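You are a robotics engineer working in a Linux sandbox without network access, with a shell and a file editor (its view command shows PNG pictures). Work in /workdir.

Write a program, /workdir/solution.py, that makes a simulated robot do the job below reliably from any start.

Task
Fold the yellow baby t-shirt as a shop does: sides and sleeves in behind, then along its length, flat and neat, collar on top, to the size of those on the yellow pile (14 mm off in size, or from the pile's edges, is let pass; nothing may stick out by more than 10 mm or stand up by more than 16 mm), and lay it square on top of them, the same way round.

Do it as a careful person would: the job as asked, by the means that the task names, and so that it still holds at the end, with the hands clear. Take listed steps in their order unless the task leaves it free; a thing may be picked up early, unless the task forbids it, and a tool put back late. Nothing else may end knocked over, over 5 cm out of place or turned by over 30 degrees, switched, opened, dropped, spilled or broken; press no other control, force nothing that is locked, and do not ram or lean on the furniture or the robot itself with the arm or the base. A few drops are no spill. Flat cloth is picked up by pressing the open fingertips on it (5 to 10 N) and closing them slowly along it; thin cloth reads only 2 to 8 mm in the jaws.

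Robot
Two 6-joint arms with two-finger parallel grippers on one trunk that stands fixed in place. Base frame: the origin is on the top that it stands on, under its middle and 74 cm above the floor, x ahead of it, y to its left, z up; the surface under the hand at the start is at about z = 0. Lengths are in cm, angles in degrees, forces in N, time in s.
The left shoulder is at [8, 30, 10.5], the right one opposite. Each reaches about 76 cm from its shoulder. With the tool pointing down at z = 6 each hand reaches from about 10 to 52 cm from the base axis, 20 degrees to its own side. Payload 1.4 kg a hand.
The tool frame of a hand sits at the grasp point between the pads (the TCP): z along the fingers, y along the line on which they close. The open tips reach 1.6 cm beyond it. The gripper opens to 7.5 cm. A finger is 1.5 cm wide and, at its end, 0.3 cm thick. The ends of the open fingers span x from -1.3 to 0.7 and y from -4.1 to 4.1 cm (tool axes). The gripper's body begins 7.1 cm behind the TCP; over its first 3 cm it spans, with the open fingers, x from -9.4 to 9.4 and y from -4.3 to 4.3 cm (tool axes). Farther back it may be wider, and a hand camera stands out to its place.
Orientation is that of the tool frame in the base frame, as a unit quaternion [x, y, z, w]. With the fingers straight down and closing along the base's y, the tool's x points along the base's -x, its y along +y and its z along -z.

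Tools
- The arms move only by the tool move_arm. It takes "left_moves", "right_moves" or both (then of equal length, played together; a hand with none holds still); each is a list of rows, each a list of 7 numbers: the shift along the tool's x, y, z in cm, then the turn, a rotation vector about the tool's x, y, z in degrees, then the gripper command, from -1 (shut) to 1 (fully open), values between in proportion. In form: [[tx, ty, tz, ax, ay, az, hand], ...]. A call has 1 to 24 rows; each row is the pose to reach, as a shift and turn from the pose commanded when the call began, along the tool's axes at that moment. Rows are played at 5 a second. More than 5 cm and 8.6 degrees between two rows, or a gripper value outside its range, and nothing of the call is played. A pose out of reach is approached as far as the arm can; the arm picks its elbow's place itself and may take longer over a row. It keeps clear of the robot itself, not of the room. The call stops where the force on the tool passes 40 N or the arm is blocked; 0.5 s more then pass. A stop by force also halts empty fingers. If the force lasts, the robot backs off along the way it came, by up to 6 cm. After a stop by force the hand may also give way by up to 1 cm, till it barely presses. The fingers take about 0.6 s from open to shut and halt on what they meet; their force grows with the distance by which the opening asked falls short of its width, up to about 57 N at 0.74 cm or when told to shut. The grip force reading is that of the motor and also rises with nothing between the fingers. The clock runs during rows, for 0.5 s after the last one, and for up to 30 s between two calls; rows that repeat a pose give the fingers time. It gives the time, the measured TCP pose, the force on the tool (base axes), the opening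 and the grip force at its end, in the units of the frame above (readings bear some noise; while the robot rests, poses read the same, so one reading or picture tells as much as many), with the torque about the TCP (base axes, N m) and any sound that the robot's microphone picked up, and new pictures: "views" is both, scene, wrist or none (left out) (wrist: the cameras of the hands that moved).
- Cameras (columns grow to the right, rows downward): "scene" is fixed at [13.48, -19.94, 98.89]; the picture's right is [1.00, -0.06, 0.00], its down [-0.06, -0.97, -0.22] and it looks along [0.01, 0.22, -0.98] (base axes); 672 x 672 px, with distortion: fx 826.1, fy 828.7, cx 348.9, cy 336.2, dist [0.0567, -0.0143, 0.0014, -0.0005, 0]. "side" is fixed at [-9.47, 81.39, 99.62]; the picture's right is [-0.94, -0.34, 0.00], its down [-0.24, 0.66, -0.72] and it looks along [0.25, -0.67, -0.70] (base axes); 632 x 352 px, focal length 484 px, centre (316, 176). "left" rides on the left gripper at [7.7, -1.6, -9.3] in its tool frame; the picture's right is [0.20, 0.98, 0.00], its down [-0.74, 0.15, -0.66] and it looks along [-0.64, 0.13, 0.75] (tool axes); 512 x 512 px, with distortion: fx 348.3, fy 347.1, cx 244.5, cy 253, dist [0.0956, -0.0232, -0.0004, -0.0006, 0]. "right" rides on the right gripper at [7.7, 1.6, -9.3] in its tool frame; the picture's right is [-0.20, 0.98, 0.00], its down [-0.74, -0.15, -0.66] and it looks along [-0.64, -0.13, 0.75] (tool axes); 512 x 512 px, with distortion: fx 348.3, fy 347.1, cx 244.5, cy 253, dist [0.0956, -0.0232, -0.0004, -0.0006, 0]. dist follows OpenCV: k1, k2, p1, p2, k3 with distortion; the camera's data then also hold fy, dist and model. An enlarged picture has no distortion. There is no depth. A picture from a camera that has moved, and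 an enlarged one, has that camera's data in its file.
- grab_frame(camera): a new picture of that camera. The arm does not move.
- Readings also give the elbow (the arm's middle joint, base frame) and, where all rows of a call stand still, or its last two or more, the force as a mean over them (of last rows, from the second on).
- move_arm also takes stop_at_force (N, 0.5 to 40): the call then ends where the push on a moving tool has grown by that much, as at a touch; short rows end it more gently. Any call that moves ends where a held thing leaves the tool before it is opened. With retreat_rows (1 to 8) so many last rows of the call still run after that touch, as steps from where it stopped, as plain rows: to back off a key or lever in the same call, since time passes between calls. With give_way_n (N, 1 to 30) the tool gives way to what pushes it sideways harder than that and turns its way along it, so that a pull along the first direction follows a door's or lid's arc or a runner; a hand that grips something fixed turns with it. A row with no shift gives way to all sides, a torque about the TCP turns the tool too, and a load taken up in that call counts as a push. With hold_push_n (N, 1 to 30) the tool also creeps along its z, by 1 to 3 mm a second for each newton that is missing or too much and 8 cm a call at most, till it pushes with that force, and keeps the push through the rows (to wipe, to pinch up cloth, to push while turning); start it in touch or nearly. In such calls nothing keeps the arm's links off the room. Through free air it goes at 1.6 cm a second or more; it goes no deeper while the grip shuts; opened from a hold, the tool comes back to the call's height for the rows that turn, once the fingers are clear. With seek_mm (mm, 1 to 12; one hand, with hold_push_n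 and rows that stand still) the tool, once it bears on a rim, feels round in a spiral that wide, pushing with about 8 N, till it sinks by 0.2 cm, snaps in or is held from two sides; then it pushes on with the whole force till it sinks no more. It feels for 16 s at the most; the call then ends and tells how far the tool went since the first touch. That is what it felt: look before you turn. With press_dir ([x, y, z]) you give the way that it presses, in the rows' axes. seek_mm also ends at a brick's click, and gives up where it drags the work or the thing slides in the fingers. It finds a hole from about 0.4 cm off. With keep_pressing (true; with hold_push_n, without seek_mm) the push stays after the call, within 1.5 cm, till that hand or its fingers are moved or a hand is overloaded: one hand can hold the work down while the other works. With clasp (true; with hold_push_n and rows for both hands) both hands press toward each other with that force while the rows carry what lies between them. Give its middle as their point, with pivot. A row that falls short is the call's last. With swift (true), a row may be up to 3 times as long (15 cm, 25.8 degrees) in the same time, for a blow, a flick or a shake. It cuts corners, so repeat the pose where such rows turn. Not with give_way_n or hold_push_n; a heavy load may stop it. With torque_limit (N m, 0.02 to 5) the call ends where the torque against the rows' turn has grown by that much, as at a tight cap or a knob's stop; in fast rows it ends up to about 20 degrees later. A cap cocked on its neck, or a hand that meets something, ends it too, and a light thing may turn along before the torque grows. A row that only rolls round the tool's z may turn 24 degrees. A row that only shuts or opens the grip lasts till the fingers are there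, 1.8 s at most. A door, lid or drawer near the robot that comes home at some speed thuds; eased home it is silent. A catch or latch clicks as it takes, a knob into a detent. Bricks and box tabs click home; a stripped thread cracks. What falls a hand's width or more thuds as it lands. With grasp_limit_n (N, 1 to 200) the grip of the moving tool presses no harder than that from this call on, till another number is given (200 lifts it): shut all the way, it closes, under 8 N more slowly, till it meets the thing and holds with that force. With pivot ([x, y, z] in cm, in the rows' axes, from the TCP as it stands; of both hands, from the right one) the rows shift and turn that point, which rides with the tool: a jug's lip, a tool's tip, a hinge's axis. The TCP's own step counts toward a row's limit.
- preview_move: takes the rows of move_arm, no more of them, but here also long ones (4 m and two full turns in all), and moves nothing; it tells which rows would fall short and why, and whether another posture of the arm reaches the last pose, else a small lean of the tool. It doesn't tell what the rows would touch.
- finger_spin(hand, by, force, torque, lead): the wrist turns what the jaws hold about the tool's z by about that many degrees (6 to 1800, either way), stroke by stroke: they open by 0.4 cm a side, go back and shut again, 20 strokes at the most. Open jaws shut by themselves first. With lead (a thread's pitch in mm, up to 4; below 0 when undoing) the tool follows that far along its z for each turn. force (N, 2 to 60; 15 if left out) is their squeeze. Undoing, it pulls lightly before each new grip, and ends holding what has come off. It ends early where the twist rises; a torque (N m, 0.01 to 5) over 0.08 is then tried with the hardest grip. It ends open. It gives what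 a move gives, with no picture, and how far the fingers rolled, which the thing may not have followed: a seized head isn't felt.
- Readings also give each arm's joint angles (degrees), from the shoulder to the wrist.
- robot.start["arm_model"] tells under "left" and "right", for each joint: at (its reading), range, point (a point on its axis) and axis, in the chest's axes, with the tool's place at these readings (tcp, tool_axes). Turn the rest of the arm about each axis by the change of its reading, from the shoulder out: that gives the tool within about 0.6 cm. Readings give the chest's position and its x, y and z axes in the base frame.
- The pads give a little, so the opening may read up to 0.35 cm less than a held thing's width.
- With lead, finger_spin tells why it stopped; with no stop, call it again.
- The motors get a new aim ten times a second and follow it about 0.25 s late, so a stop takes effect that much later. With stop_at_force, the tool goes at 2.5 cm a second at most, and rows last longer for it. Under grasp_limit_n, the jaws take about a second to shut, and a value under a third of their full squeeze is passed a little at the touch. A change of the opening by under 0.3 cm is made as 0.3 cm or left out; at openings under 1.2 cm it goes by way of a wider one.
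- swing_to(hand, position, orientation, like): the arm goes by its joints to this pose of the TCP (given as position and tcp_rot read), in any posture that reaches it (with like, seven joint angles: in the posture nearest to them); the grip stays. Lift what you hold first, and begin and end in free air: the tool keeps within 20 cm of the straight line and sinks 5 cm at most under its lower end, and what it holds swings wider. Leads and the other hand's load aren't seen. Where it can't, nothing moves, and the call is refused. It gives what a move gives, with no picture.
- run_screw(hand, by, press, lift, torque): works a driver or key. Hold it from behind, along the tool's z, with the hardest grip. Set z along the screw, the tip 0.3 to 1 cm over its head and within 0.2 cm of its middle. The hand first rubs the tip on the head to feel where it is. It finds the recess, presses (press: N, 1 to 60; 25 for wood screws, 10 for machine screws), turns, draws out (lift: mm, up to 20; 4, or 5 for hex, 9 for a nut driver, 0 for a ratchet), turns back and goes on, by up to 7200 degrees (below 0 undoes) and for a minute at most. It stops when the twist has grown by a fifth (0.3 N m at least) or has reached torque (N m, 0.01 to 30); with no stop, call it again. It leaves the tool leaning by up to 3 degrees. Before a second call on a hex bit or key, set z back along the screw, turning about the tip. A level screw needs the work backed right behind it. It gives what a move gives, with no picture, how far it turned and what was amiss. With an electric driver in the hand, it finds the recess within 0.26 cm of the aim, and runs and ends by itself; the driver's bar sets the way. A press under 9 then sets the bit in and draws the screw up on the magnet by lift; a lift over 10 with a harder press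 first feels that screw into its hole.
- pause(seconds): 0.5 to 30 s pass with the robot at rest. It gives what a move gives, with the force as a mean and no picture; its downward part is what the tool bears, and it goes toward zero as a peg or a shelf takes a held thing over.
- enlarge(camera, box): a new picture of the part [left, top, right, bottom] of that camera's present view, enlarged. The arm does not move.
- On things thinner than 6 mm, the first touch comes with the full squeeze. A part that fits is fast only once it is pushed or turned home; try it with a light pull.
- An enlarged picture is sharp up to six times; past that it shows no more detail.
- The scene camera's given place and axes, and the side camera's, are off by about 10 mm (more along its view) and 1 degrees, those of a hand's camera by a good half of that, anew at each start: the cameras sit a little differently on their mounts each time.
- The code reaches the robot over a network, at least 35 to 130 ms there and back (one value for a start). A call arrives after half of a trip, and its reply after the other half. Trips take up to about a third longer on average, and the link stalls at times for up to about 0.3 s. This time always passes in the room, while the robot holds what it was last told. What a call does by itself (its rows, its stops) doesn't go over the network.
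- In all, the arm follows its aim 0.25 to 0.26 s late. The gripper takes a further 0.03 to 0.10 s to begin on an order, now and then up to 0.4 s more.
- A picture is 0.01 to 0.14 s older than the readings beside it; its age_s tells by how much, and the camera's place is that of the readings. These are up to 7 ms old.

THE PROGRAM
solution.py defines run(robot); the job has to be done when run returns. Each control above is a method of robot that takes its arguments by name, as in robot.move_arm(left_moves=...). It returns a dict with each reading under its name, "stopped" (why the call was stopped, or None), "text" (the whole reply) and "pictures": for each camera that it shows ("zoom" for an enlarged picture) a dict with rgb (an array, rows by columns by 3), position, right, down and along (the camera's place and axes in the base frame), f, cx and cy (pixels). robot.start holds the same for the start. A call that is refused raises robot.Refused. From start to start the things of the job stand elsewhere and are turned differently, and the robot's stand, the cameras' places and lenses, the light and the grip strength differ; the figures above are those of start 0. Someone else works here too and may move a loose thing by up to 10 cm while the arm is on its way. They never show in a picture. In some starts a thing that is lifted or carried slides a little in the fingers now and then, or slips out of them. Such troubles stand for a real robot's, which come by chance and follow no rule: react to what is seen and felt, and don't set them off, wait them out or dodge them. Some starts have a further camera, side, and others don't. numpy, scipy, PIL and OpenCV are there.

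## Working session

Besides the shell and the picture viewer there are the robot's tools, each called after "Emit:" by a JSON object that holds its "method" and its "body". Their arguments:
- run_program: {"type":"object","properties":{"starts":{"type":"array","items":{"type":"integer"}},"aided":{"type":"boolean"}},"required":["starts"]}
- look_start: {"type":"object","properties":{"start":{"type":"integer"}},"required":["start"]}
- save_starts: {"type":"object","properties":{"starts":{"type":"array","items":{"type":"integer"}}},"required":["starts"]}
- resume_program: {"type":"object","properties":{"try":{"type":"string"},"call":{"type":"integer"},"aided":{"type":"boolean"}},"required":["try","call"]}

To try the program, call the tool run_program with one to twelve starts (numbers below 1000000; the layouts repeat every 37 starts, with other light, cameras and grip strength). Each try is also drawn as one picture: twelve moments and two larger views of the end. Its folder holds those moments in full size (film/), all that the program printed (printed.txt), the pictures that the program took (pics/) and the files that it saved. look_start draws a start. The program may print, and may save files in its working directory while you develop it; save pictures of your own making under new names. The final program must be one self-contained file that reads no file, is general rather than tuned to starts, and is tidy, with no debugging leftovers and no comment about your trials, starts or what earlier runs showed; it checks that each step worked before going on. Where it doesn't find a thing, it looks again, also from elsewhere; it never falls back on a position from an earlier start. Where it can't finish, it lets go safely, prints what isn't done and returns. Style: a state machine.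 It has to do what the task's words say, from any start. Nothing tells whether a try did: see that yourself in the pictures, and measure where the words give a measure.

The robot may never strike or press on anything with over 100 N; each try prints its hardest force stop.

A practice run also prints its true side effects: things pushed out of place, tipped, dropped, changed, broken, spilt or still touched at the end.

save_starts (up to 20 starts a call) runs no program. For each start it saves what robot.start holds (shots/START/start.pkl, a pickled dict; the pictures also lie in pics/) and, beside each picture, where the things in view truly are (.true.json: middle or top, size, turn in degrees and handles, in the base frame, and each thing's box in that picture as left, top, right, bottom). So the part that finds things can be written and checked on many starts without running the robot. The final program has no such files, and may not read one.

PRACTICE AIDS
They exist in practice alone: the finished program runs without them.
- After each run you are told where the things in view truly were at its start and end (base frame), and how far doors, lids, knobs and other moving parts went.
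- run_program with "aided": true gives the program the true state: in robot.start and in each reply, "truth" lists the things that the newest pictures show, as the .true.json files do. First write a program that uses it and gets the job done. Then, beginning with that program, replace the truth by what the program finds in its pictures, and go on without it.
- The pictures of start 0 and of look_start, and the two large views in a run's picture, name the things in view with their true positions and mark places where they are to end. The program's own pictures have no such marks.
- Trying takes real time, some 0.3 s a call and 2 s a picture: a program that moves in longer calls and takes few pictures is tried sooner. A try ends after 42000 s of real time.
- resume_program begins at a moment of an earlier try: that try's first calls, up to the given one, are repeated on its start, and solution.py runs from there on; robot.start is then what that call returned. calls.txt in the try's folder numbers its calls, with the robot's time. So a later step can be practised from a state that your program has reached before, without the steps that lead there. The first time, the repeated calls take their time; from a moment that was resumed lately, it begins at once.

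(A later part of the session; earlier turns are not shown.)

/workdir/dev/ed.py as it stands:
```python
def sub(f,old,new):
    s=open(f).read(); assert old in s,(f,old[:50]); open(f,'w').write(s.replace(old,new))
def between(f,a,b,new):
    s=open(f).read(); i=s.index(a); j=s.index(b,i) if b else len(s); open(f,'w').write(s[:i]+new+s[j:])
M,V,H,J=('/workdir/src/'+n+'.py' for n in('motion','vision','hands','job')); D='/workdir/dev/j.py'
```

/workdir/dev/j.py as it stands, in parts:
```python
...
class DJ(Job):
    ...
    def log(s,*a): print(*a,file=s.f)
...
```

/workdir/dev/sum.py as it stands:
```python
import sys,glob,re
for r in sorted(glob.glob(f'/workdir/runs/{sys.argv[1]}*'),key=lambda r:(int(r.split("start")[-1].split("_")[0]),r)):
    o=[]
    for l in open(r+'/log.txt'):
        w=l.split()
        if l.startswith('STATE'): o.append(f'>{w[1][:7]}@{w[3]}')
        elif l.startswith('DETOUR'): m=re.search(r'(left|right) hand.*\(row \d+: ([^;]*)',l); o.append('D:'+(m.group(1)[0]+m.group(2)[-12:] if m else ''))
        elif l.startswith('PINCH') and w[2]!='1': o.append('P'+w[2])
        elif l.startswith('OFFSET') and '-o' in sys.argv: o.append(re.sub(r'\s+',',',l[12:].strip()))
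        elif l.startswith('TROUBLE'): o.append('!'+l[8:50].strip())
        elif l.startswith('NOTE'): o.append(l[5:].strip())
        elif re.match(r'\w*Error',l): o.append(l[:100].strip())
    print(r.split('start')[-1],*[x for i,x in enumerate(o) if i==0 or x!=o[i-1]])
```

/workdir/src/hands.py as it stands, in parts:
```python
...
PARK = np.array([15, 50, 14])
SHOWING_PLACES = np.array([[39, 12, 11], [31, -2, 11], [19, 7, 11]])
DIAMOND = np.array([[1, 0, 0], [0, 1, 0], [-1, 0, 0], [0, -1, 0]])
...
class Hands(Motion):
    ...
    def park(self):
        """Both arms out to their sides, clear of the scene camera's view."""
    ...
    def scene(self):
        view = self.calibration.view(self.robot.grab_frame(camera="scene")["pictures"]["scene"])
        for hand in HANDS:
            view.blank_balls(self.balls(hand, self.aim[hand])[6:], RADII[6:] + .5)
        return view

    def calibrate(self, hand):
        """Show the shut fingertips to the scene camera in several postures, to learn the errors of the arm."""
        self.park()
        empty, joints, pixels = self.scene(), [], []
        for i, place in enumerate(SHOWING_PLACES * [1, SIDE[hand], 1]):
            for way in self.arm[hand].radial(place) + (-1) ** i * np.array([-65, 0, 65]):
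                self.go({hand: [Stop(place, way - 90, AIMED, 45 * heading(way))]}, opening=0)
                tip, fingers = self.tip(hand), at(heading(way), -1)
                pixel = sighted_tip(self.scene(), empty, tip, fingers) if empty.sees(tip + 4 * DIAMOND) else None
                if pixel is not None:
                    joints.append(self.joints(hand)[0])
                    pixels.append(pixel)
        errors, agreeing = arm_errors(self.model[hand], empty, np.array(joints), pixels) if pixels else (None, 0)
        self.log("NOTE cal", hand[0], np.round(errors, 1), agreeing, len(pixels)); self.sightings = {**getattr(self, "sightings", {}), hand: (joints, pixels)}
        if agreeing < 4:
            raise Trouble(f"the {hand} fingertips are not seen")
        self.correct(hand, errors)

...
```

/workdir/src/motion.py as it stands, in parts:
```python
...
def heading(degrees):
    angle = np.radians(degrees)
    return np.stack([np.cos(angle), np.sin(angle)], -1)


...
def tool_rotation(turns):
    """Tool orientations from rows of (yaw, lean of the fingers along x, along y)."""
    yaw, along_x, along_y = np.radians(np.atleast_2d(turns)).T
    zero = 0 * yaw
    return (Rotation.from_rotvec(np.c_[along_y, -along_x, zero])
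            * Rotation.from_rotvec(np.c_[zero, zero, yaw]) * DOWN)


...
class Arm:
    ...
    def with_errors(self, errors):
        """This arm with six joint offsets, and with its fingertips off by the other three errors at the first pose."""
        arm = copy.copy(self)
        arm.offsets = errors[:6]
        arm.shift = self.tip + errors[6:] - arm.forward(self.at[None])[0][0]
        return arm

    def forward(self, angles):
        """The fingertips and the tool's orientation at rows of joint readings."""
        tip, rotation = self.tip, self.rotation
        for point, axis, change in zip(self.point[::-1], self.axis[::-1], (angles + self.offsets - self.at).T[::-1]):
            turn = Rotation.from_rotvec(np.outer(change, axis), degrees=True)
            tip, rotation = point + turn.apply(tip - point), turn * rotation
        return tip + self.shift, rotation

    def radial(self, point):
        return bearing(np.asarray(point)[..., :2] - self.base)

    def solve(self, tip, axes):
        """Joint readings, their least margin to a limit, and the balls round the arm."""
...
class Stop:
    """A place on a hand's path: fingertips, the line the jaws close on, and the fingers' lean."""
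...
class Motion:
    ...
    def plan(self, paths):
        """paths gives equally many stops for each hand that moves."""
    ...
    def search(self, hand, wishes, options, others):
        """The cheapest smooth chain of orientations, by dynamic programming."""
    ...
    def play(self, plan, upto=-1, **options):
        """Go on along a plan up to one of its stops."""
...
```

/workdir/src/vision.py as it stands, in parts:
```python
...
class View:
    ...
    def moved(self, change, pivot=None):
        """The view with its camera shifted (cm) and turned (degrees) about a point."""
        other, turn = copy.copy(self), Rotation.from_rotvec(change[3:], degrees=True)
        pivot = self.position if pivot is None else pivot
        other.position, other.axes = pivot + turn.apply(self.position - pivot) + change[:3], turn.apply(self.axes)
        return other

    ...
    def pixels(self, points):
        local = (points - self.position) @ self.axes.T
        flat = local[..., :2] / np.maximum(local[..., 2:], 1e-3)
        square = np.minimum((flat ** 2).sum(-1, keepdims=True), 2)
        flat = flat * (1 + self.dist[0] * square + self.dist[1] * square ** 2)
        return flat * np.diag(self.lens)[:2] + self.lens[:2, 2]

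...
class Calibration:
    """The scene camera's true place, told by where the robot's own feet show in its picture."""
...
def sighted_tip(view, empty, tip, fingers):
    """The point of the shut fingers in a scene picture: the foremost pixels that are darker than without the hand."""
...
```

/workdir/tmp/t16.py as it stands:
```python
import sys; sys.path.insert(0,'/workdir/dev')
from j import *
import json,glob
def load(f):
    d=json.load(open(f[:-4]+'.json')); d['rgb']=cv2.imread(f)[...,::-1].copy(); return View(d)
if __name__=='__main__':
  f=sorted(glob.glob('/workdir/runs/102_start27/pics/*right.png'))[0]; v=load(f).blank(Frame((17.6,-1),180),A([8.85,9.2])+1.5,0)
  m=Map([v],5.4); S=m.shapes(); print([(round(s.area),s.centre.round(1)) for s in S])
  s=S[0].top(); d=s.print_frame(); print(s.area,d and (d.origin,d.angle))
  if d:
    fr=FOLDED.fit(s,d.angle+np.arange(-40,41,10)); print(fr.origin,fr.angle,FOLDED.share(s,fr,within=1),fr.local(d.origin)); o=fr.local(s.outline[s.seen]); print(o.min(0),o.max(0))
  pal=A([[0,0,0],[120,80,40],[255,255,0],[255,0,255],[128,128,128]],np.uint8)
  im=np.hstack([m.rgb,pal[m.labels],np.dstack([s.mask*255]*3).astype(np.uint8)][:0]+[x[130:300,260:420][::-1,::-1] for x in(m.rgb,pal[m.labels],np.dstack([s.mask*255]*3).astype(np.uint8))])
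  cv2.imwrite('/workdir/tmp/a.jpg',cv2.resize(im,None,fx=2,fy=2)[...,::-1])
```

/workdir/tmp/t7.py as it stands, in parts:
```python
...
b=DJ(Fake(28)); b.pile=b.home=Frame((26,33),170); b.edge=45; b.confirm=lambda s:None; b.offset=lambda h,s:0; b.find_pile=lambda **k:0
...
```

```bash
cd /workdir; python3 dev/sum.py 107; cat > tmp/c7.py <<'E'
from t16 import *
T=[]
for n in sys.argv[2:]:
    r=f'/workdir/runs/{sys.argv[1]}_start{n}'; F=sorted(glob.glob(r+'/pics/*scene.png')); cal=Calibration(pickle.load(open(f'/workdir/shots/{n}/start.pkl','rb'))['pictures']['scene']); e=load(F[0]).moved(cal.change)
    L=[l for l in open(r+'/log.txt') if l.startswith('  #') and '|l' in l and '|r' not in l][:9]
    for f,l in zip(F[1:10],L):
        v=load(f).moved(cal.change); tip=A(re.search(r'\|l \[(.*?)\]',l).group(1).split(),float); y=A(re.search(r'\] \[(.*?)\] o',l).group(1).split(),float)
        p=v.pixels(tip); c=np.round(p).astype(int); s=sighted_tip(v,e,tip,tool_rotation(y)[0].apply([0,0,1]))
        im=cv2.resize(cv2.getRectSubPix(v.rgb,(110,110),tuple(c.astype(float))),None,fx=1.2,fy=1.2); cv2.circle(im,tuple(((p-c+55)*1.2).astype(int)),2,(255,0,0),-1)
        if s is not None: cv2.circle(im,tuple(((s-c+55)*1.2).astype(int)),2,(0,255,0),-1)
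        T.append(im)
cv2.imwrite('a.jpg',np.vstack([np.hstack(T[i:i+9]) for i in range(0,len(T),9)])[...,::-1])
E
cd tmp; python3 c7.py 107 22 27 28 23 17 33
```

```text
17 cal l [ 0.  -0.2 -0.3 -2.   1.3  1.4  0.  -0.1  0.1] 1 9
22 cal l [-1.5 -0.  -0.7  0.7  0.5 -2.7  0.1 -0.2  0. ] 1 9
23 cal l [-1.1  0.1 -1.  -1.2  4.2 -0.1  0.2 -0.4  0.1] 1 9
27 cal l [-0.5 -0.4 -0.7 -0.4  1.4  0.4  0.  -0.1  0.1] 4 9 cal r [-1.3  0.2 -1.  -3.6  3.2 -1.   0.1  0.1  0.1] 2 9
28 cal l [-2.1 -0.5  0.5  4.1  4.3  0.3  0.1 -0.1  0.1] 1 9
33 cal l [-2.3 -0.5 -0.2  3.1  2.8 -0.9  0.4 -0.2  0.2] 0 9
```

View /workdir/tmp/a.jpg

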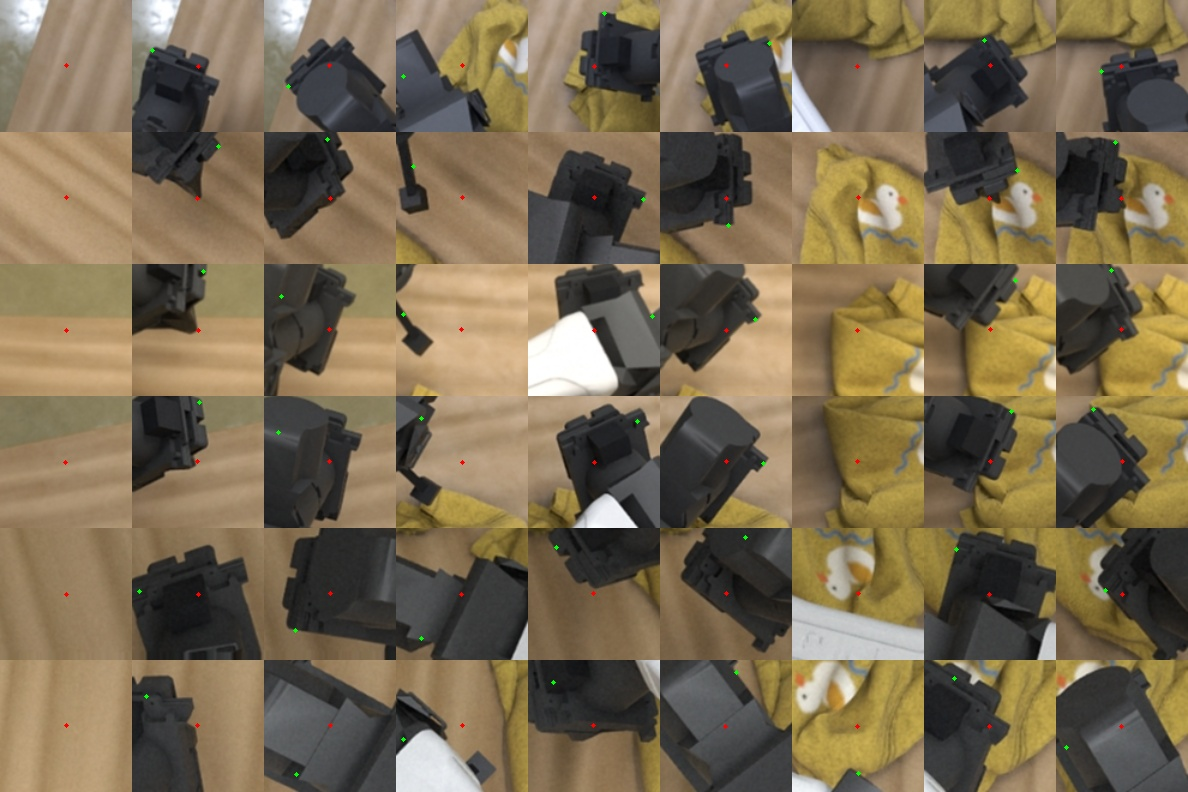

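```bash
cd /workdir; grep -v "^  File\|^    " runs/107_start22/log.txt | cut -c1-150 | head -24; ls runs/107_start22/pics | head -8
```

```text
  plan cost=1 clash=-2.2
  #1 t=3 w=3 |l [15.  50.2 13.9] d=[-0.   0.2 -0.1] [66.  9.  2.] o=7.51 f=0.3 |r [ 14.9 -50.1  13.9] d=[-0.1 -0.1 -0.1] [-66.   9.  -2.] o=7.51 f=-2.
  plan cost=1 clash=-1.4
  #3 t=9 w=7 |l [39.  12.1 10.8] d=[-0.   0.1 -0.2] [-94.  -3. -45.] o=0.0 f=2.0
  plan cost=0 clash=-12.5
  #5 t=11 w=10 |l [39.  12.  10.9] d=[-0.  -0.  -0.1] [-29.  39. -22.] o=0.0 f=1.7
  plan cost=0 clash=-10.5
  #7 t=14 w=13 |l [38.9 12.1 10.9] d=[-0.1  0.1 -0.1] [36. 36. 27.] o=0.0 f=-1.1
  plan cost=0 clash=-10.2
  #9 t=16 w=15 |l [30.8 -2.1 10.9] d=[-0.2 -0.1 -0.1] [13. 44. 10.] o=0.0 f=-3.6
  plan cost=0 clash=-12.5
  #11 t=19 w=18 |l [30.9 -2.1 10.8] d=[-0.1 -0.1 -0.2] [-52.  28. -35.] o=0.0 f=1.4
  plan cost=0 clash=-10.2
  #13 t=21 w=21 |l [30.9 -2.  10.9] d=[-0.1 -0.  -0.1] [-117.  -20.  -40.] o=0.0 f=0.9
  plan cost=0 clash=-7.6
  #15 t=23 w=23 |l [19.1  7.  10.9] d=[ 0.1  0.  -0.1] [-126.  -26.  -37.] o=0.0 f=1.9
  plan cost=0 clash=-3.7
  #17 t=26 w=26 |l [19.  7. 11.] d=[-0. -0. -0.] [-61.  22. -39.] o=0.0 f=-0.4
  plan cost=0 clash=-2.8
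  #19 t=28 w=29 |l [18.9  7.1 10.8] d=[-0.1  0.1 -0.2] [ 4. 45.  3.] o=0.0 f=-1.3
NOTE cal l [-1.5 -0.  -0.7  0.7  0.5 -2.7  0.1 -0.2  0. ] 1 9
Traceback (most recent call last):
motion.Trouble: the left fingertips are not seen

000_left.json
000_left.png
000_right.json
000_right.png
000_scene.json
000_scene.png
000_side.json
000_side.png
```

```bash
cd /workdir && cat > tmp/e.py <<'E'
import sys; sys.path.insert(0,'/workdir/dev')
from ed import *
sub(H,"Stop(place, way - 90, AIMED, 45 * heading(way))","Stop(place, way, LEVEL, 55 * heading(way))")
sub(H,"np.array([-65, 0, 65])","np.array([-60, 0, 60])")
sub('/workdir/tmp/c7.py',"F=sorted(glob.glob(r+'/pics/*scene.png'))","F=sorted(glob.glob(r+'/pics/*scene.png'))[1:]")
E
python3 tmp/e.py
```

```text
(no output)
```

Emit:
{"method": "run_program", "body": {"starts": [22,27,28,23,17,33]}}

```text
start 22: the program ran to its end; ended at 13 s after 7 calls; force stops 0; side effects: none; picture: runs/108_start22/film.png
truly, at the start (base frame, cm): yellow baby t-shirt middle [24.3, -2.8, 1.7], its own corners (two of the hem, then the upper outer ends) [[23.6, -7.1, 0.2], [26.3, -4.0, 0.2], [16.2, 3.3, 0.2], [31.6, -0.7, 1.2]], the middle of its top edge [27.7, -10.9, 0.3], 35% lying open; folded baby t-shirt middle [30.1, 31.6, 5.0], turned 65.0 degrees; folded baby t-shirt middle [30.3, 32.9, 3.0], turned 66.0 degrees; folded baby t-shirt middle [29.6, 32.4, 1.0], turned 63.0 degrees; rose sample pack middle [25.0, -54.5, 1.2], turned 85.0 degrees; camomile sample pack middle [15.5, -54.5, 1.2], turned 92.0 degrees
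truly, at the end (base frame, cm): yellow baby t-shirt middle [24.3, -2.8, 1.7], its own corners (two of the hem, then the upper outer ends) [[23.6, -7.1, 0.2], [26.3, -4.0, 0.2], [16.2, 3.3, 0.2], [31.6, -0.7, 1.2]], the middle of its top edge [27.7, -10.9, 0.3], 35% lying open; folded baby t-shirt middle [30.1, 31.6, 5.0], turned 65.0 degrees; folded baby t-shirt middle [30.3, 32.9, 3.0], turned 66.0 degrees; folded baby t-shirt middle [29.6, 32.4, 1.0], turned 63.0 degrees; aloe sample pack middle [34.5, -54.5, 1.2], turned 94.0 degrees; rose sample pack middle [25.0, -54.5, 1.2], turned 85.0 degrees; camomile sample pack middle [15.5, -54.5, 1.2], turned 92.0 degrees
CRASH

start 27: the program ran to its end; ended at 13 s after 7 calls; force stops 0; side effects: none; picture: runs/108_start27/film.png
truly, at the start (base frame, cm): yellow baby t-shirt middle [17.8, 2.9, 1.7], its own corners (two of the hem, then the upper outer ends) [[21.2, 5.6, 0.2], [17.1, 5.1, 0.2], [19.8, -7.1, 0.2], [11.0, 6.1, 1.2]], the middle of its top edge [20.7, 11.2, 0.3], 35% lying open; folded baby t-shirt middle [31.0, -23.9, 5.0], turned -124.0 degrees; folded baby t-shirt middle [30.6, -24.7, 3.0], turned -123.0 degrees; folded baby t-shirt middle [31.4, -24.3, 1.0], turned -125.0 degrees
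truly, at the end (base frame, cm): yellow baby t-shirt middle [17.8, 2.9, 1.7], its own corners (two of the hem, then the upper outer ends) [[21.2, 5.6, 0.2], [17.1, 5.1, 0.2], [19.8, -7.1, 0.2], [11.0, 6.1, 1.2]], the middle of its top edge [20.7, 11.2, 0.3], 35% lying open; folded baby t-shirt middle [31.0, -23.9, 5.0], turned -124.0 degrees; folded baby t-shirt middle [30.6, -24.7, 3.0], turned -123.0 degrees; folded baby t-shirt middle [31.4, -24.3, 1.0], turned -125.0 degrees; camomile sample pack middle [24.5, 54.5, 1.2], turned -88.0 degrees
CRASH

start 28: the program ran to its end; ended at 13 s after 7 calls; force stops 0; side effects: none; picture: runs/108_start28/film.png
truly, at the start (base frame, cm): yellow baby t-shirt middle [16.7, 2.3, 1.7], its own corners (two of the hem, then the upper outer ends) [[14.9, -1.6, 0.2], [18.4, 0.6, 0.2], [10.6, 10.4, 0.2], [24.3, 2.4, 1.2]], the middle of its top edge [17.8, -6.4, 0.3], 34% lying open; folded baby t-shirt middle [25.1, 26.4, 5.0], turned 75.0 degrees; folded baby t-shirt middle [25.2, 28.0, 3.0], turned 76.0 degrees; folded baby t-shirt middle [24.5, 27.5, 1.0], turned 74.0 degrees
truly, at the end (base frame, cm): yellow baby t-shirt middle [16.7, 2.3, 1.7], its own corners (two of the hem, then the upper outer ends) [[14.9, -1.6, 0.2], [18.4, 0.6, 0.2], [10.6, 10.4, 0.2], [24.3, 2.4, 1.2]], the middle of its top edge [17.8, -6.4, 0.3], 34% lying open; folded baby t-shirt middle [25.1, 26.4, 5.0], turned 75.0 degrees; folded baby t-shirt middle [25.2, 28.0, 3.0], turned 76.0 degrees; folded baby t-shirt middle [24.5, 27.5, 1.0], turned 74.0 degrees
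CRASH

start 23: the program ran to its end; ended at 13 s after 7 calls; force stops 0; side effects: none; picture: runs/108_start23/film.png
truly, at the start (base frame, cm): yellow baby t-shirt middle [20.3, 1.3, 1.7], its own corners (two of the hem, then the upper outer ends) [[18.5, -2.6, 0.2], [22.0, -0.4, 0.2], [14.2, 9.4, 0.2], [27.9, 1.4, 1.2]], the middle of its top edge [21.4, -7.4, 0.3], 34% lying open; folded baby t-shirt middle [24.9, 32.3, 5.0], turned 100.0 degrees; folded baby t-shirt middle [24.5, 32.4, 3.0], turned 101.0 degrees; folded baby t-shirt middle [24.1, 31.7, 1.0], turned 99.0 degrees
truly, at the end (base frame, cm): yellow baby t-shirt middle [20.3, 1.3, 1.7], its own corners (two of the hem, then the upper outer ends) [[18.5, -2.6, 0.2], [22.0, -0.4, 0.2], [14.2, 9.4, 0.2], [27.9, 1.4, 1.2]], the middle of its top edge [21.4, -7.4, 0.3], 34% lying open; folded baby t-shirt middle [24.9, 32.3, 5.0], turned 100.0 degrees; folded baby t-shirt middle [24.5, 32.4, 3.0], turned 101.0 degrees; folded baby t-shirt middle [24.1, 31.7, 1.0], turned 99.0 degrees
CRASH

start 17: the program ran to its end; ended at 13 s after 7 calls; force stops 0; side effects: none; picture: runs/108_start17/film.png
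truly, at the start (base frame, cm): yellow baby t-shirt middle [17.0, -0.8, 1.7], its own corners (two of the hem, then the upper outer ends) [[19.2, 3.0, 0.2], [15.5, 1.0, 0.2], [22.5, -9.3, 0.2], [9.5, -0.3, 1.2]], the middle of its top edge [16.7, 8.0, 0.3], 35% lying open; folded baby t-shirt middle [31.4, -22.9, 5.0], turned -54.0 degrees; folded baby t-shirt middle [31.8, -23.6, 3.0], turned -53.0 degrees; folded baby t-shirt middle [31.9, -22.8, 1.0], turned -56.0 degrees; camomile sample pack middle [24.5, 54.5, 1.2], turned -88.0 degrees
truly, at the end (base frame, cm): yellow baby t-shirt middle [17.0, -0.8, 1.7], its own corners (two of the hem, then the upper outer ends) [[19.2, 3.0, 0.2], [15.5, 1.0, 0.2], [22.5, -9.3, 0.2], [9.5, -0.3, 1.2]], the middle of its top edge [16.7, 8.0, 0.3], 35% lying open; folded baby t-shirt middle [31.4, -22.9, 5.0], turned -54.0 degrees; folded baby t-shirt middle [31.8, -23.6, 3.0], turned -53.0 degrees; folded baby t-shirt middle [31.9, -22.8, 1.0], turned -56.0 degrees; camomile sample pack middle [24.5, 54.5, 1.2], turned -88.0 degrees
CRASH

start 33: the program ran to its end; ended at 13 s after 7 calls; force stops 0; side effects: none; picture: runs/108_start33/film.png
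truly, at the start (base frame, cm): yellow baby t-shirt middle [19.8, -1.3, 1.7], its own corners (two of the hem, then the upper outer ends) [[22.7, 1.9, 0.2], [18.7, 0.8, 0.2], [23.5, -10.8, 0.2], [12.5, 0.7, 1.2]], the middle of its top edge [21.2, 7.3, 0.3], 34% lying open; folded baby t-shirt middle [30.9, -31.1, 5.0], turned -118.0 degrees; folded baby t-shirt middle [30.6, -32.2, 3.0], turned -117.0 degrees; folded baby t-shirt middle [31.4, -31.8, 1.0], turned -120.0 degrees
truly, at the end (base frame, cm): yellow baby t-shirt middle [19.8, -1.3, 1.7], its own corners (two of the hem, then the upper outer ends) [[22.7, 1.9, 0.2], [18.7, 0.8, 0.2], [23.5, -10.8, 0.2], [12.5, 0.7, 1.2]], the middle of its top edge [21.2, 7.3, 0.3], 34% lying open; folded baby t-shirt middle [30.9, -31.1, 5.0], turned -118.0 degrees; folded baby t-shirt middle [30.6, -32.2, 3.0], turned -117.0 degrees; folded baby t-shirt middle [31.4, -31.8, 1.0], turned -120.0 degrees
CRASH
```

```bash
cd /workdir; python3 dev/sum.py 108; cd tmp; python3 c7.py 108 22 27 28 23 17 33
```

```text
17
22
23
27
28
33Traceback (most recent call last):
  File "/workdir/tmp/c7.py", line 12, in <module>
    cv2.imwrite('a.jpg',np.vstack([np.hstack(T[i:i+9]) for i in range(0,len(T),9)])[...,::-1])
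                        ~~~~~~~~~^^^^^^^^^^^^^^^^^^^^^^^^^^^^^^^^^^^^^^^^^^^^^^^^^^
    return _nx.concatenate(arrs, 0, dtype=dtype, casting=casting)
           ~~~~~~~~~~~~~~~^^^^^^^^^^^^^^^^^^^^^^^^^^^^^^^^^^^^^^^
ValueError: all the input array dimensions except for the concatenation axis must match exactly, but along dimension 1, the array at index 0 has size 1188 and the array at index 1 has size 396
```

View /workdir/tmp/a.jpg

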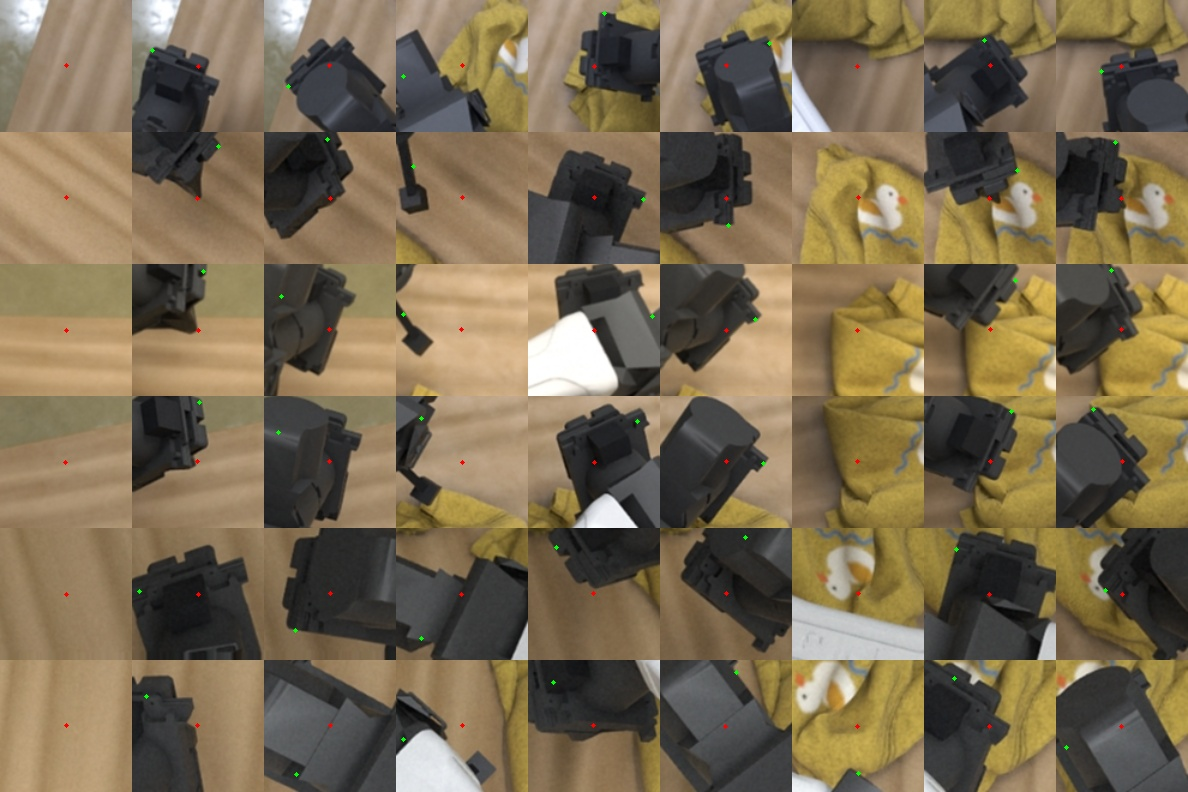

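```bash
cd /workdir; tail -3 runs/108_start22/log.txt | cut -c1-150; cat dev/fake.py; cat > tmp/c8.py <<'E'
from t7 import *
b.pile=None
for h in HANDS:
  for places,turns,lean in (([[37,12,11],[31,-2,11],[19,7,11]],(-50,0,50),55),([[36,13,11],[30,0,11],[19,6,11]],(-45,0,45),58)):
    b.park(); o=[]
    for i,p in enumerate(A(places)*[1,SIDE[h],1]):
        for way in b.arm[h].radial(p)+SIDE[h]*(-1)**i*A(turns):
            pl=b.plan({h:[Stop(p,way,LEVEL,lean*heading(way))]}); n=pl.nodes[h][-1]; q=b.arm[h].solve(n[:3],tool_rotation(n[3:]).as_matrix())[0][0]
            o.append(f'{pl.clash:.0f}/{pl.cost:.0f} q5={q[4]:.0f} roll={q[5]:.0f}')
            if pl.feasible: b.play(pl)
    print(h,o)
E
cd tmp/dry && PYTHONPATH=$PYTHONPATH:/workdir/tmp python3 ../c8.py
```

```text
  plan cost=1 clash=-1.7
  #7 t=13 w=12 |l [40.1 29.8 15.9] d=[ 0.1 -0.2 -0.1] [ 0. 14. -0.] o=0.0 f=3.1 |r [ 39.9 -29.8  16.1] d=[-0.1  0.2  0.1] [ 0. 14. -0.] o=7.51 f=-0.5
"""dry run on a saved start: the robot does what it is told, the scene picture never changes"""
from j import *
class Fake:
    Refused=ValueError
    def __init__(s,k): s.start=pickle.load(open(f'/workdir/shots/{k}/start.pkl','rb')); s.r=dict(s.start,stopped=None,text='')
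    def grab_frame(s,camera): return dict(pictures=s.start['pictures'])
    def move_arm(s,**k):
        s.r=dict(s.r)
        for h in HANDS:
            if h+'_moves' in k:
                m=A(k[h+'_moves']); d=np.diff(np.vstack([np.zeros(7),m]),axis=0); assert np.linalg.norm(d[:,:3],axis=1).max()<5,'long row'
                R=Rotation.from_quat(s.r[h+'_tcp_rot']); s.r[h+'_position']=s.r[h+'_position']+R.apply(m[-1,:3]); s.r[h+'_tcp_rot']=(R*Rotation.from_rotvec(m[-1,3:6],degrees=True)).as_quat(); s.r[h+'_opening']=max(.3,(m[-1,6]+1)*3.75)
        return s.r
left ['-2/1 q5=37 roll=24', '-9/0 q5=80 roll=83', '4/327 q5=151 roll=121', '-10/4 q5=141 roll=-29', '-11/0 q5=98 roll=-84', '2/251 q5=29 roll=-116', '-8/5 q5=35 roll=8', '-4/0 q5=73 roll=78', '2/529 q5=131 roll=118']
left ['-2/1 q5=36 roll=30', '-7/0 q5=79 roll=83', '3/187 q5=146 roll=118', '-10/5 q5=143 roll=-35', '-10/0 q5=99 roll=-84', '1/141 q5=35 roll=-115', '-8/5 q5=33 roll=17', '-3/0 q5=73 roll=79', '3/371 q5=149 roll=119']
right ['-2/1 q5=37 roll=24', '-9/0 q5=80 roll=83', '4/327 q5=151 roll=121', '-10/4 q5=141 roll=-29', '-11/0 q5=98 roll=-84', '2/251 q5=29 roll=-116', '-8/5 q5=35 roll=8', '-4/0 q5=73 roll=78', '2/529 q5=131 roll=118']
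right ['-2/1 q5=36 roll=30', '-7/0 q5=79 roll=83', '3/187 q5=146 roll=118', '-10/5 q5=143 roll=-35', '-10/0 q5=99 roll=-84', '1/141 q5=35 roll=-115', '-8/5 q5=33 roll=17', '-3/0 q5=73 roll=79', '3/371 q5=149 roll=119']
```

```bash
cd /workdir; cat > tmp/c8.py <<'E'
from t7 import *
b.pile=None; h='left'; a=b.model[h]
def G(q): return A([(a.with_errors(e*.1).forward(q)[0][0]-a.forward(q)[0][0])*10 for e in np.eye(9)]).T
W=[((10,8,0),(180,0,-34)),((10,12,0),(-90,0,0)),((42,12,0),(0,0,0)),((35,0,0),(0,0,0)),((42,5,7),(0,0,-60)),((14,5,7),(180,0,-60)),((25,0,0),(-60,0,0))]
W=[G(a.solve(A(p,float),tool_rotation(t).as_matrix())[0]) for p,t in W]
for places,turns,lean in (([[38,13,11],[34,-3,11],[19,6,11]],(-70,-15,15,70),55),([[38,13,11],[34,-3,11],[19,6,11]],(-80,-20,20,80),52),([[38,13,11],[36,0,11],[26,-5,11],[17,5,11],[25,13,11]],(-55,55),55)):
    b.park(); o=[]; Hm=np.diag(1/USUAL_ERRORS**2)
    for i,p in enumerate(A(places)*[1,SIDE[h],1]):
        for t in (-1)**i*A(turns):
            way=b.arm[h].radial(p)+t
            pl=b.plan({h:[Stop(p,way+180*(t>0),AIMED,lean*heading(way))]}); n=pl.nodes[h][-1]; q=b.arm[h].solve(n[:3],tool_rotation(n[3:]).as_matrix())[0]
            o.append(f'{pl.clash:.0f}/{pl.cost:.0f} {q[0,4]:.0f} {q[0,5]:.0f}')
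            if pl.feasible: b.play(pl); g=np.c_[np.eye(2),(p[:2]-[20,0])/90]@G(q); Hm+=g.T@g/.25**2
    C=np.linalg.inv(Hm); print(o); print(np.sqrt(np.diag(C)).round(1),[np.sqrt(np.diag(g@C@g.T)).round(2).tolist() for g in W])
E
cd tmp/dry && PYTHONPATH=$PYTHONPATH:/workdir/tmp python3 ../c8.py
```

```text
['-2/1 35 -7', '-11/0 62 69', '-11/0 118 -69', '-6/0 145 7', '-4/0 145 0', '-11/0 114 -72', '-11/0 66 72', '-3/0 35 -0', '-5/0 36 -18', '-7/0 55 60', '-6/0 125 -60', '-2/0 144 18']
[0.4 1.5 0.8 1.1 0.5 1.3 0.2 0.1 0.2] [[0.16, 0.32, 0.42], [0.17, 0.32, 0.46], [0.27, 0.16, 0.28], [0.22, 0.21, 0.31], [0.14, 0.12, 0.33], [0.13, 0.16, 0.38], [0.18, 0.26, 0.24]]
['-2/8 40 -13', '-12/0 59 62', '-12/0 121 -62', '-4/7 136 12', '-2/7 138 8', '-12/0 118 -66', '-12/0 62 66', '-1/7 43 -7', '-2/7 35 -31', '-9/0 53 53', '-5/0 128 -53', '-4/7 139 23']
[0.4 1.5 0.8 1.  0.6 1.3 0.2 0.1 0.2] [[0.16, 0.33, 0.41], [0.18, 0.32, 0.46], [0.27, 0.16, 0.28], [0.22, 0.21, 0.31], [0.15, 0.13, 0.34], [0.13, 0.16, 0.37], [0.18, 0.25, 0.24]]
['-2/1 36 17', '-11/0 144 -17', '-11/0 143 -23', '-5/0 37 23', '-7/0 37 21', '-9/0 143 -21', '-0/11 137 -8', '-9/0 35 3', '-7/0 35 -1', '-5/0 145 1']
[0.4 1.4 1.  1.4 1.  1.7 0.2 0.2 0.2] [[0.24, 0.32, 0.42], [0.21, 0.31, 0.45], [0.27, 0.17, 0.29], [0.24, 0.21, 0.31], [0.17, 0.14, 0.37], [0.22, 0.18, 0.39], [0.19, 0.25, 0.24]]
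```

```bash
cd /workdir && cat > tmp/e.py <<'E'
import sys; sys.path.insert(0,'/workdir/dev')
from ed import *
between(H,"            for way in self.arm[hand].radial(place)","                tip, fingers = self.tip",'''            for turn in (-1) ** i * np.array([-70, -15, 15, 70]):
                way = self.arm[hand].radial(place) + turn
                self.go({hand: [Stop(place, way + 180 * (turn > 0), AIMED, 55 * heading(way))]}, opening=0)
''')
sub(H,"[[39, 12, 11], [31, -2, 11], [19, 7, 11]]","[[38, 13, 11], [34, -3, 11], [19, 6, 11]]")
sub(H,"if agreeing < 4:","if agreeing < 2:")
s=open('/workdir/tmp/c7.py').read().replace('[:9]','[:12]').replace('F[1:10]','F[1:13]').replace('i+9','i+12').replace('len(T),9','len(T),12').replace('(110,110)','(80,80)').replace('+55','+40'); open('/workdir/tmp/c7.py','w').write(s)
E
python3 tmp/e.py; cat > tmp/c8.py <<'E'
from t7 import *
b.pile=None; import hands
hands.sighted_tip=lambda v,e,t,f:v.pixels(t)
for h in HANDS: b.calibrate(h)
print([l[7:].strip() for l in open('log.txt') if 'plan' in l or 'NOTE' in l])
E
cd tmp/dry && PYTHONPATH=$PYTHONPATH:/workdir/tmp python3 ../c8.py
```

```text
['cost=1 clash=-2.2', 'cost=1 clash=-2.1', 'cost=0 clash=-11.3', 'cost=0 clash=-11.3', 'cost=0 clash=-6.3', 'cost=0 clash=-4.5', 'cost=0 clash=-11.3', 'cost=0 clash=-11.3', 'cost=0 clash=-2.6', 'cost=0 clash=-4.7', 'cost=0 clash=-6.8', 'cost=0 clash=-5.6', 'cost=0 clash=-2.4', 'l l [0. 0. 0. 0. 0. 0. 0. 0. 0.] 12 12', 'cost=1 clash=-1.7', 'cost=0 clash=-5.5', 'cost=0 clash=-11.3', 'cost=0 clash=-11.3', 'cost=0 clash=-2.6', 'cost=0 clash=-1.4', 'cost=0 clash=-11.3', 'cost=0 clash=-11.3', 'cost=0 clash=-4.5', 'cost=0 clash=-2.4', 'cost=0 clash=-5.6', 'cost=0 clash=-6.8', 'cost=0 clash=-4.7', 'l r [0. 0. 0. 0. 0. 0. 0. 0. 0.] 12 12']
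```

Emit:
{"method": "run_program", "body": {"starts": [22,27,28,23,17,33]}}

```text
start 22: the program ran to its end; ended at 93 s after 57 calls; force stops 0; side effects: none; picture: runs/109_start22/film.png
truly, at the start (base frame, cm): yellow baby t-shirt middle [24.3, -2.8, 1.7], its own corners (two of the hem, then the upper outer ends) [[23.6, -7.1, 0.2], [26.3, -4.0, 0.2], [16.2, 3.3, 0.2], [31.6, -0.7, 1.2]], the middle of its top edge [27.7, -10.9, 0.3], 35% lying open; folded baby t-shirt middle [30.1, 31.6, 5.0], turned 65.0 degrees; folded baby t-shirt middle [30.3, 32.9, 3.0], turned 66.0 degrees; folded baby t-shirt middle [29.6, 32.4, 1.0], turned 63.0 degrees; rose sample pack middle [25.0, -54.5, 1.2], turned 85.0 degrees; camomile sample pack middle [15.5, -54.5, 1.2], turned 92.0 degrees
truly, at the end (base frame, cm): yellow baby t-shirt middle [24.3, -2.8, 1.7], its own corners (two of the hem, then the upper outer ends) [[23.6, -7.1, 0.2], [26.3, -4.0, 0.2], [16.2, 3.3, 0.2], [31.6, -0.7, 1.2]], the middle of its top edge [27.7, -10.9, 0.3], 35% lying open; folded baby t-shirt middle [30.1, 31.6, 5.0], turned 65.0 degrees; folded baby t-shirt middle [30.3, 32.9, 3.0], turned 66.0 degrees; folded baby t-shirt middle [29.6, 32.4, 1.0], turned 63.0 degrees; aloe sample pack middle [34.5, -54.5, 1.2], turned 94.0 degrees; rose sample pack middle [25.0, -54.5, 1.2], turned 85.0 degrees; camomile sample pack middle [15.5, -54.5, 1.2], turned 92.0 degrees
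CRASH

start 27: the program ran to its end; ended at 93 s after 57 calls; force stops 0; side effects: none; picture: runs/109_start27/film.png
truly, at the start (base frame, cm): yellow baby t-shirt middle [17.8, 2.9, 1.7], its own corners (two of the hem, then the upper outer ends) [[21.2, 5.6, 0.2], [17.1, 5.1, 0.2], [19.8, -7.1, 0.2], [11.0, 6.1, 1.2]], the middle of its top edge [20.7, 11.2, 0.3], 35% lying open; folded baby t-shirt middle [31.0, -23.9, 5.0], turned -124.0 degrees; folded baby t-shirt middle [30.6, -24.7, 3.0], turned -123.0 degrees; folded baby t-shirt middle [31.4, -24.3, 1.0], turned -125.0 degrees
truly, at the end (base frame, cm): yellow baby t-shirt middle [17.8, 2.9, 1.7], its own corners (two of the hem, then the upper outer ends) [[21.2, 5.6, 0.2], [17.1, 5.1, 0.2], [19.8, -7.1, 0.2], [11.0, 6.1, 1.2]], the middle of its top edge [20.7, 11.2, 0.3], 35% lying open; folded baby t-shirt middle [31.0, -23.9, 5.0], turned -124.0 degrees; folded baby t-shirt middle [30.6, -24.7, 3.0], turned -123.0 degrees; folded baby t-shirt middle [31.4, -24.3, 1.0], turned -125.0 degrees; camomile sample pack middle [24.5, 54.5, 1.2], turned -88.0 degrees
CRASH

start 28: the program ran to its end; ended at 94 s after 57 calls; force stops 0; side effects: none; picture: runs/109_start28/film.png
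truly, at the start (base frame, cm): yellow baby t-shirt middle [16.7, 2.3, 1.7], its own corners (two of the hem, then the upper outer ends) [[14.9, -1.6, 0.2], [18.4, 0.6, 0.2], [10.6, 10.4, 0.2], [24.3, 2.4, 1.2]], the middle of its top edge [17.8, -6.4, 0.3], 34% lying open; folded baby t-shirt middle [25.1, 26.4, 5.0], turned 75.0 degrees; folded baby t-shirt middle [25.2, 28.0, 3.0], turned 76.0 degrees; folded baby t-shirt middle [24.5, 27.5, 1.0], turned 74.0 degrees
truly, at the end (base frame, cm): yellow baby t-shirt middle [16.7, 2.3, 1.7], its own corners (two of the hem, then the upper outer ends) [[14.9, -1.6, 0.2], [18.4, 0.6, 0.2], [10.6, 10.4, 0.2], [24.3, 2.4, 1.2]], the middle of its top edge [17.8, -6.4, 0.3], 34% lying open; folded baby t-shirt middle [25.1, 26.4, 5.0], turned 75.0 degrees; folded baby t-shirt middle [25.2, 28.0, 3.0], turned 76.0 degrees; folded baby t-shirt middle [24.5, 27.5, 1.0], turned 74.0 degrees
CRASH

start 23: the program ran to its end; ended at 93 s after 57 calls; force stops 0; side effects: none; picture: runs/109_start23/film.png
truly, at the start (base frame, cm): yellow baby t-shirt middle [20.3, 1.3, 1.7], its own corners (two of the hem, then the upper outer ends) [[18.5, -2.6, 0.2], [22.0, -0.4, 0.2], [14.2, 9.4, 0.2], [27.9, 1.4, 1.2]], the middle of its top edge [21.4, -7.4, 0.3], 34% lying open; folded baby t-shirt middle [24.9, 32.3, 5.0], turned 100.0 degrees; folded baby t-shirt middle [24.5, 32.4, 3.0], turned 101.0 degrees; folded baby t-shirt middle [24.1, 31.7, 1.0], turned 99.0 degrees
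truly, at the end (base frame, cm): yellow baby t-shirt middle [20.3, 1.3, 1.7], its own corners (two of the hem, then the upper outer ends) [[18.5, -2.6, 0.2], [22.0, -0.4, 0.2], [14.2, 9.4, 0.2], [27.9, 1.4, 1.2]], the middle of its top edge [21.4, -7.4, 0.3], 34% lying open; folded baby t-shirt middle [24.9, 32.3, 5.0], turned 100.0 degrees; folded baby t-shirt middle [24.5, 32.4, 3.0], turned 101.0 degrees; folded baby t-shirt middle [24.1, 31.7, 1.0], turned 99.0 degrees
CRASH

start 17: the program ran to its end; ended at 92 s after 57 calls; force stops 0; side effects: none; picture: runs/109_start17/film.png
truly, at the start (base frame, cm): yellow baby t-shirt middle [17.0, -0.8, 1.7], its own corners (two of the hem, then the upper outer ends) [[19.2, 3.0, 0.2], [15.5, 1.0, 0.2], [22.5, -9.3, 0.2], [9.5, -0.3, 1.2]], the middle of its top edge [16.7, 8.0, 0.3], 35% lying open; folded baby t-shirt middle [31.4, -22.9, 5.0], turned -54.0 degrees; folded baby t-shirt middle [31.8, -23.6, 3.0], turned -53.0 degrees; folded baby t-shirt middle [31.9, -22.8, 1.0], turned -56.0 degrees; camomile sample pack middle [24.5, 54.5, 1.2], turned -88.0 degrees
truly, at the end (base frame, cm): yellow baby t-shirt middle [17.0, -0.8, 1.7], its own corners (two of the hem, then the upper outer ends) [[19.2, 3.0, 0.2], [15.5, 1.0, 0.2], [22.5, -9.3, 0.2], [9.5, -0.3, 1.2]], the middle of its top edge [16.7, 8.0, 0.3], 35% lying open; folded baby t-shirt middle [31.4, -22.9, 5.0], turned -54.0 degrees; folded baby t-shirt middle [31.8, -23.6, 3.0], turned -53.0 degrees; folded baby t-shirt middle [31.9, -22.8, 1.0], turned -56.0 degrees; camomile sample pack middle [24.5, 54.5, 1.2], turned -88.0 degrees
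CRASH

start 33: the program ran to its end; ended at 92 s after 57 calls; force stops 0; side effects: none; picture: runs/109_start33/film.png
truly, at the start (base frame, cm): yellow baby t-shirt middle [19.8, -1.3, 1.7], its own corners (two of the hem, then the upper outer ends) [[22.7, 1.9, 0.2], [18.7, 0.8, 0.2], [23.5, -10.8, 0.2], [12.5, 0.7, 1.2]], the middle of its top edge [21.2, 7.3, 0.3], 34% lying open; folded baby t-shirt middle [30.9, -31.1, 5.0], turned -118.0 degrees; folded baby t-shirt middle [30.6, -32.2, 3.0], turned -117.0 degrees; folded baby t-shirt middle [31.4, -31.8, 1.0], turned -120.0 degrees
truly, at the end (base frame, cm): yellow baby t-shirt middle [19.8, -1.3, 1.7], its own corners (two of the hem, then the upper outer ends) [[22.7, 1.9, 0.2], [18.7, 0.8, 0.2], [23.5, -10.8, 0.2], [12.5, 0.7, 1.2]], the middle of its top edge [21.2, 7.3, 0.3], 34% lying open; folded baby t-shirt middle [30.9, -31.1, 5.0], turned -118.0 degrees; folded baby t-shirt middle [30.6, -32.2, 3.0], turned -117.0 degrees; folded baby t-shirt middle [31.4, -31.8, 1.0], turned -120.0 degrees
CRASH
```

```bash
cd /workdir; python3 dev/sum.py 109; cd tmp; python3 c7.py 109 22 27 28 23 17 33
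```

```text
17 cal l [ 0.3  0.1  0.3 -1.5  1.  -0.3 -0.2  0.2 -0.2] 12 12 cal r [ 0.3  0.4  0.4  1.8 -0.5 -0.   0.2  0.  -0. ] 11 12 RuntimeError: input and output rank must be > 0
22 cal l [-0.  -0.1 -0.3  0.1 -0.7  0.1  0.1  0.  -0.1] 12 12 cal r [-0.1 -0.6 -0.3 -6.3 -0.3  0.9  0.1 -0.1 -0. ] 10 12 RuntimeError: input and output rank must be > 0
23 cal l [ 0.7  0.6  0.2  2.1  0.9 -0.1 -0.   0.1 -0.1] 12 12 cal r [ 0.2 -0.2 -0.4 -2.6 -0.4  0.   0.   0.  -0.1] 11 12 RuntimeError: input and output rank must be > 0
27 cal l [-0.3  0.3 -0.7 -2.5 -1.  -1.5  0.1 -0.1 -0.1] 11 12 cal r [-0.3  0.4  0.   0.4 -1.4 -0.8 -0.  -0.  -0.1] 12 12 RuntimeError: input and output rank must be > 0
28 cal l [-0.4  0.2  0.3  2.6 -0.7 -0.7 -0.   0.1 -0. ] 10 12 cal r [-0.2  0.2 -0.5 -0.1 -1.5 -0.8 -0.1  0.  -0.1] 9 12 RuntimeError: input and output rank must be > 0
33 cal l [ 0.6 -0.5 -0.9  4.9  1.1  1.2  0.3 -0.1  0.2] 12 12 cal r [-1.  -0.2  0.  -3.7 -0.5 -1.3  0.1  0.  -0.1] 9 12 RuntimeError: input and output rank must be > 0
```

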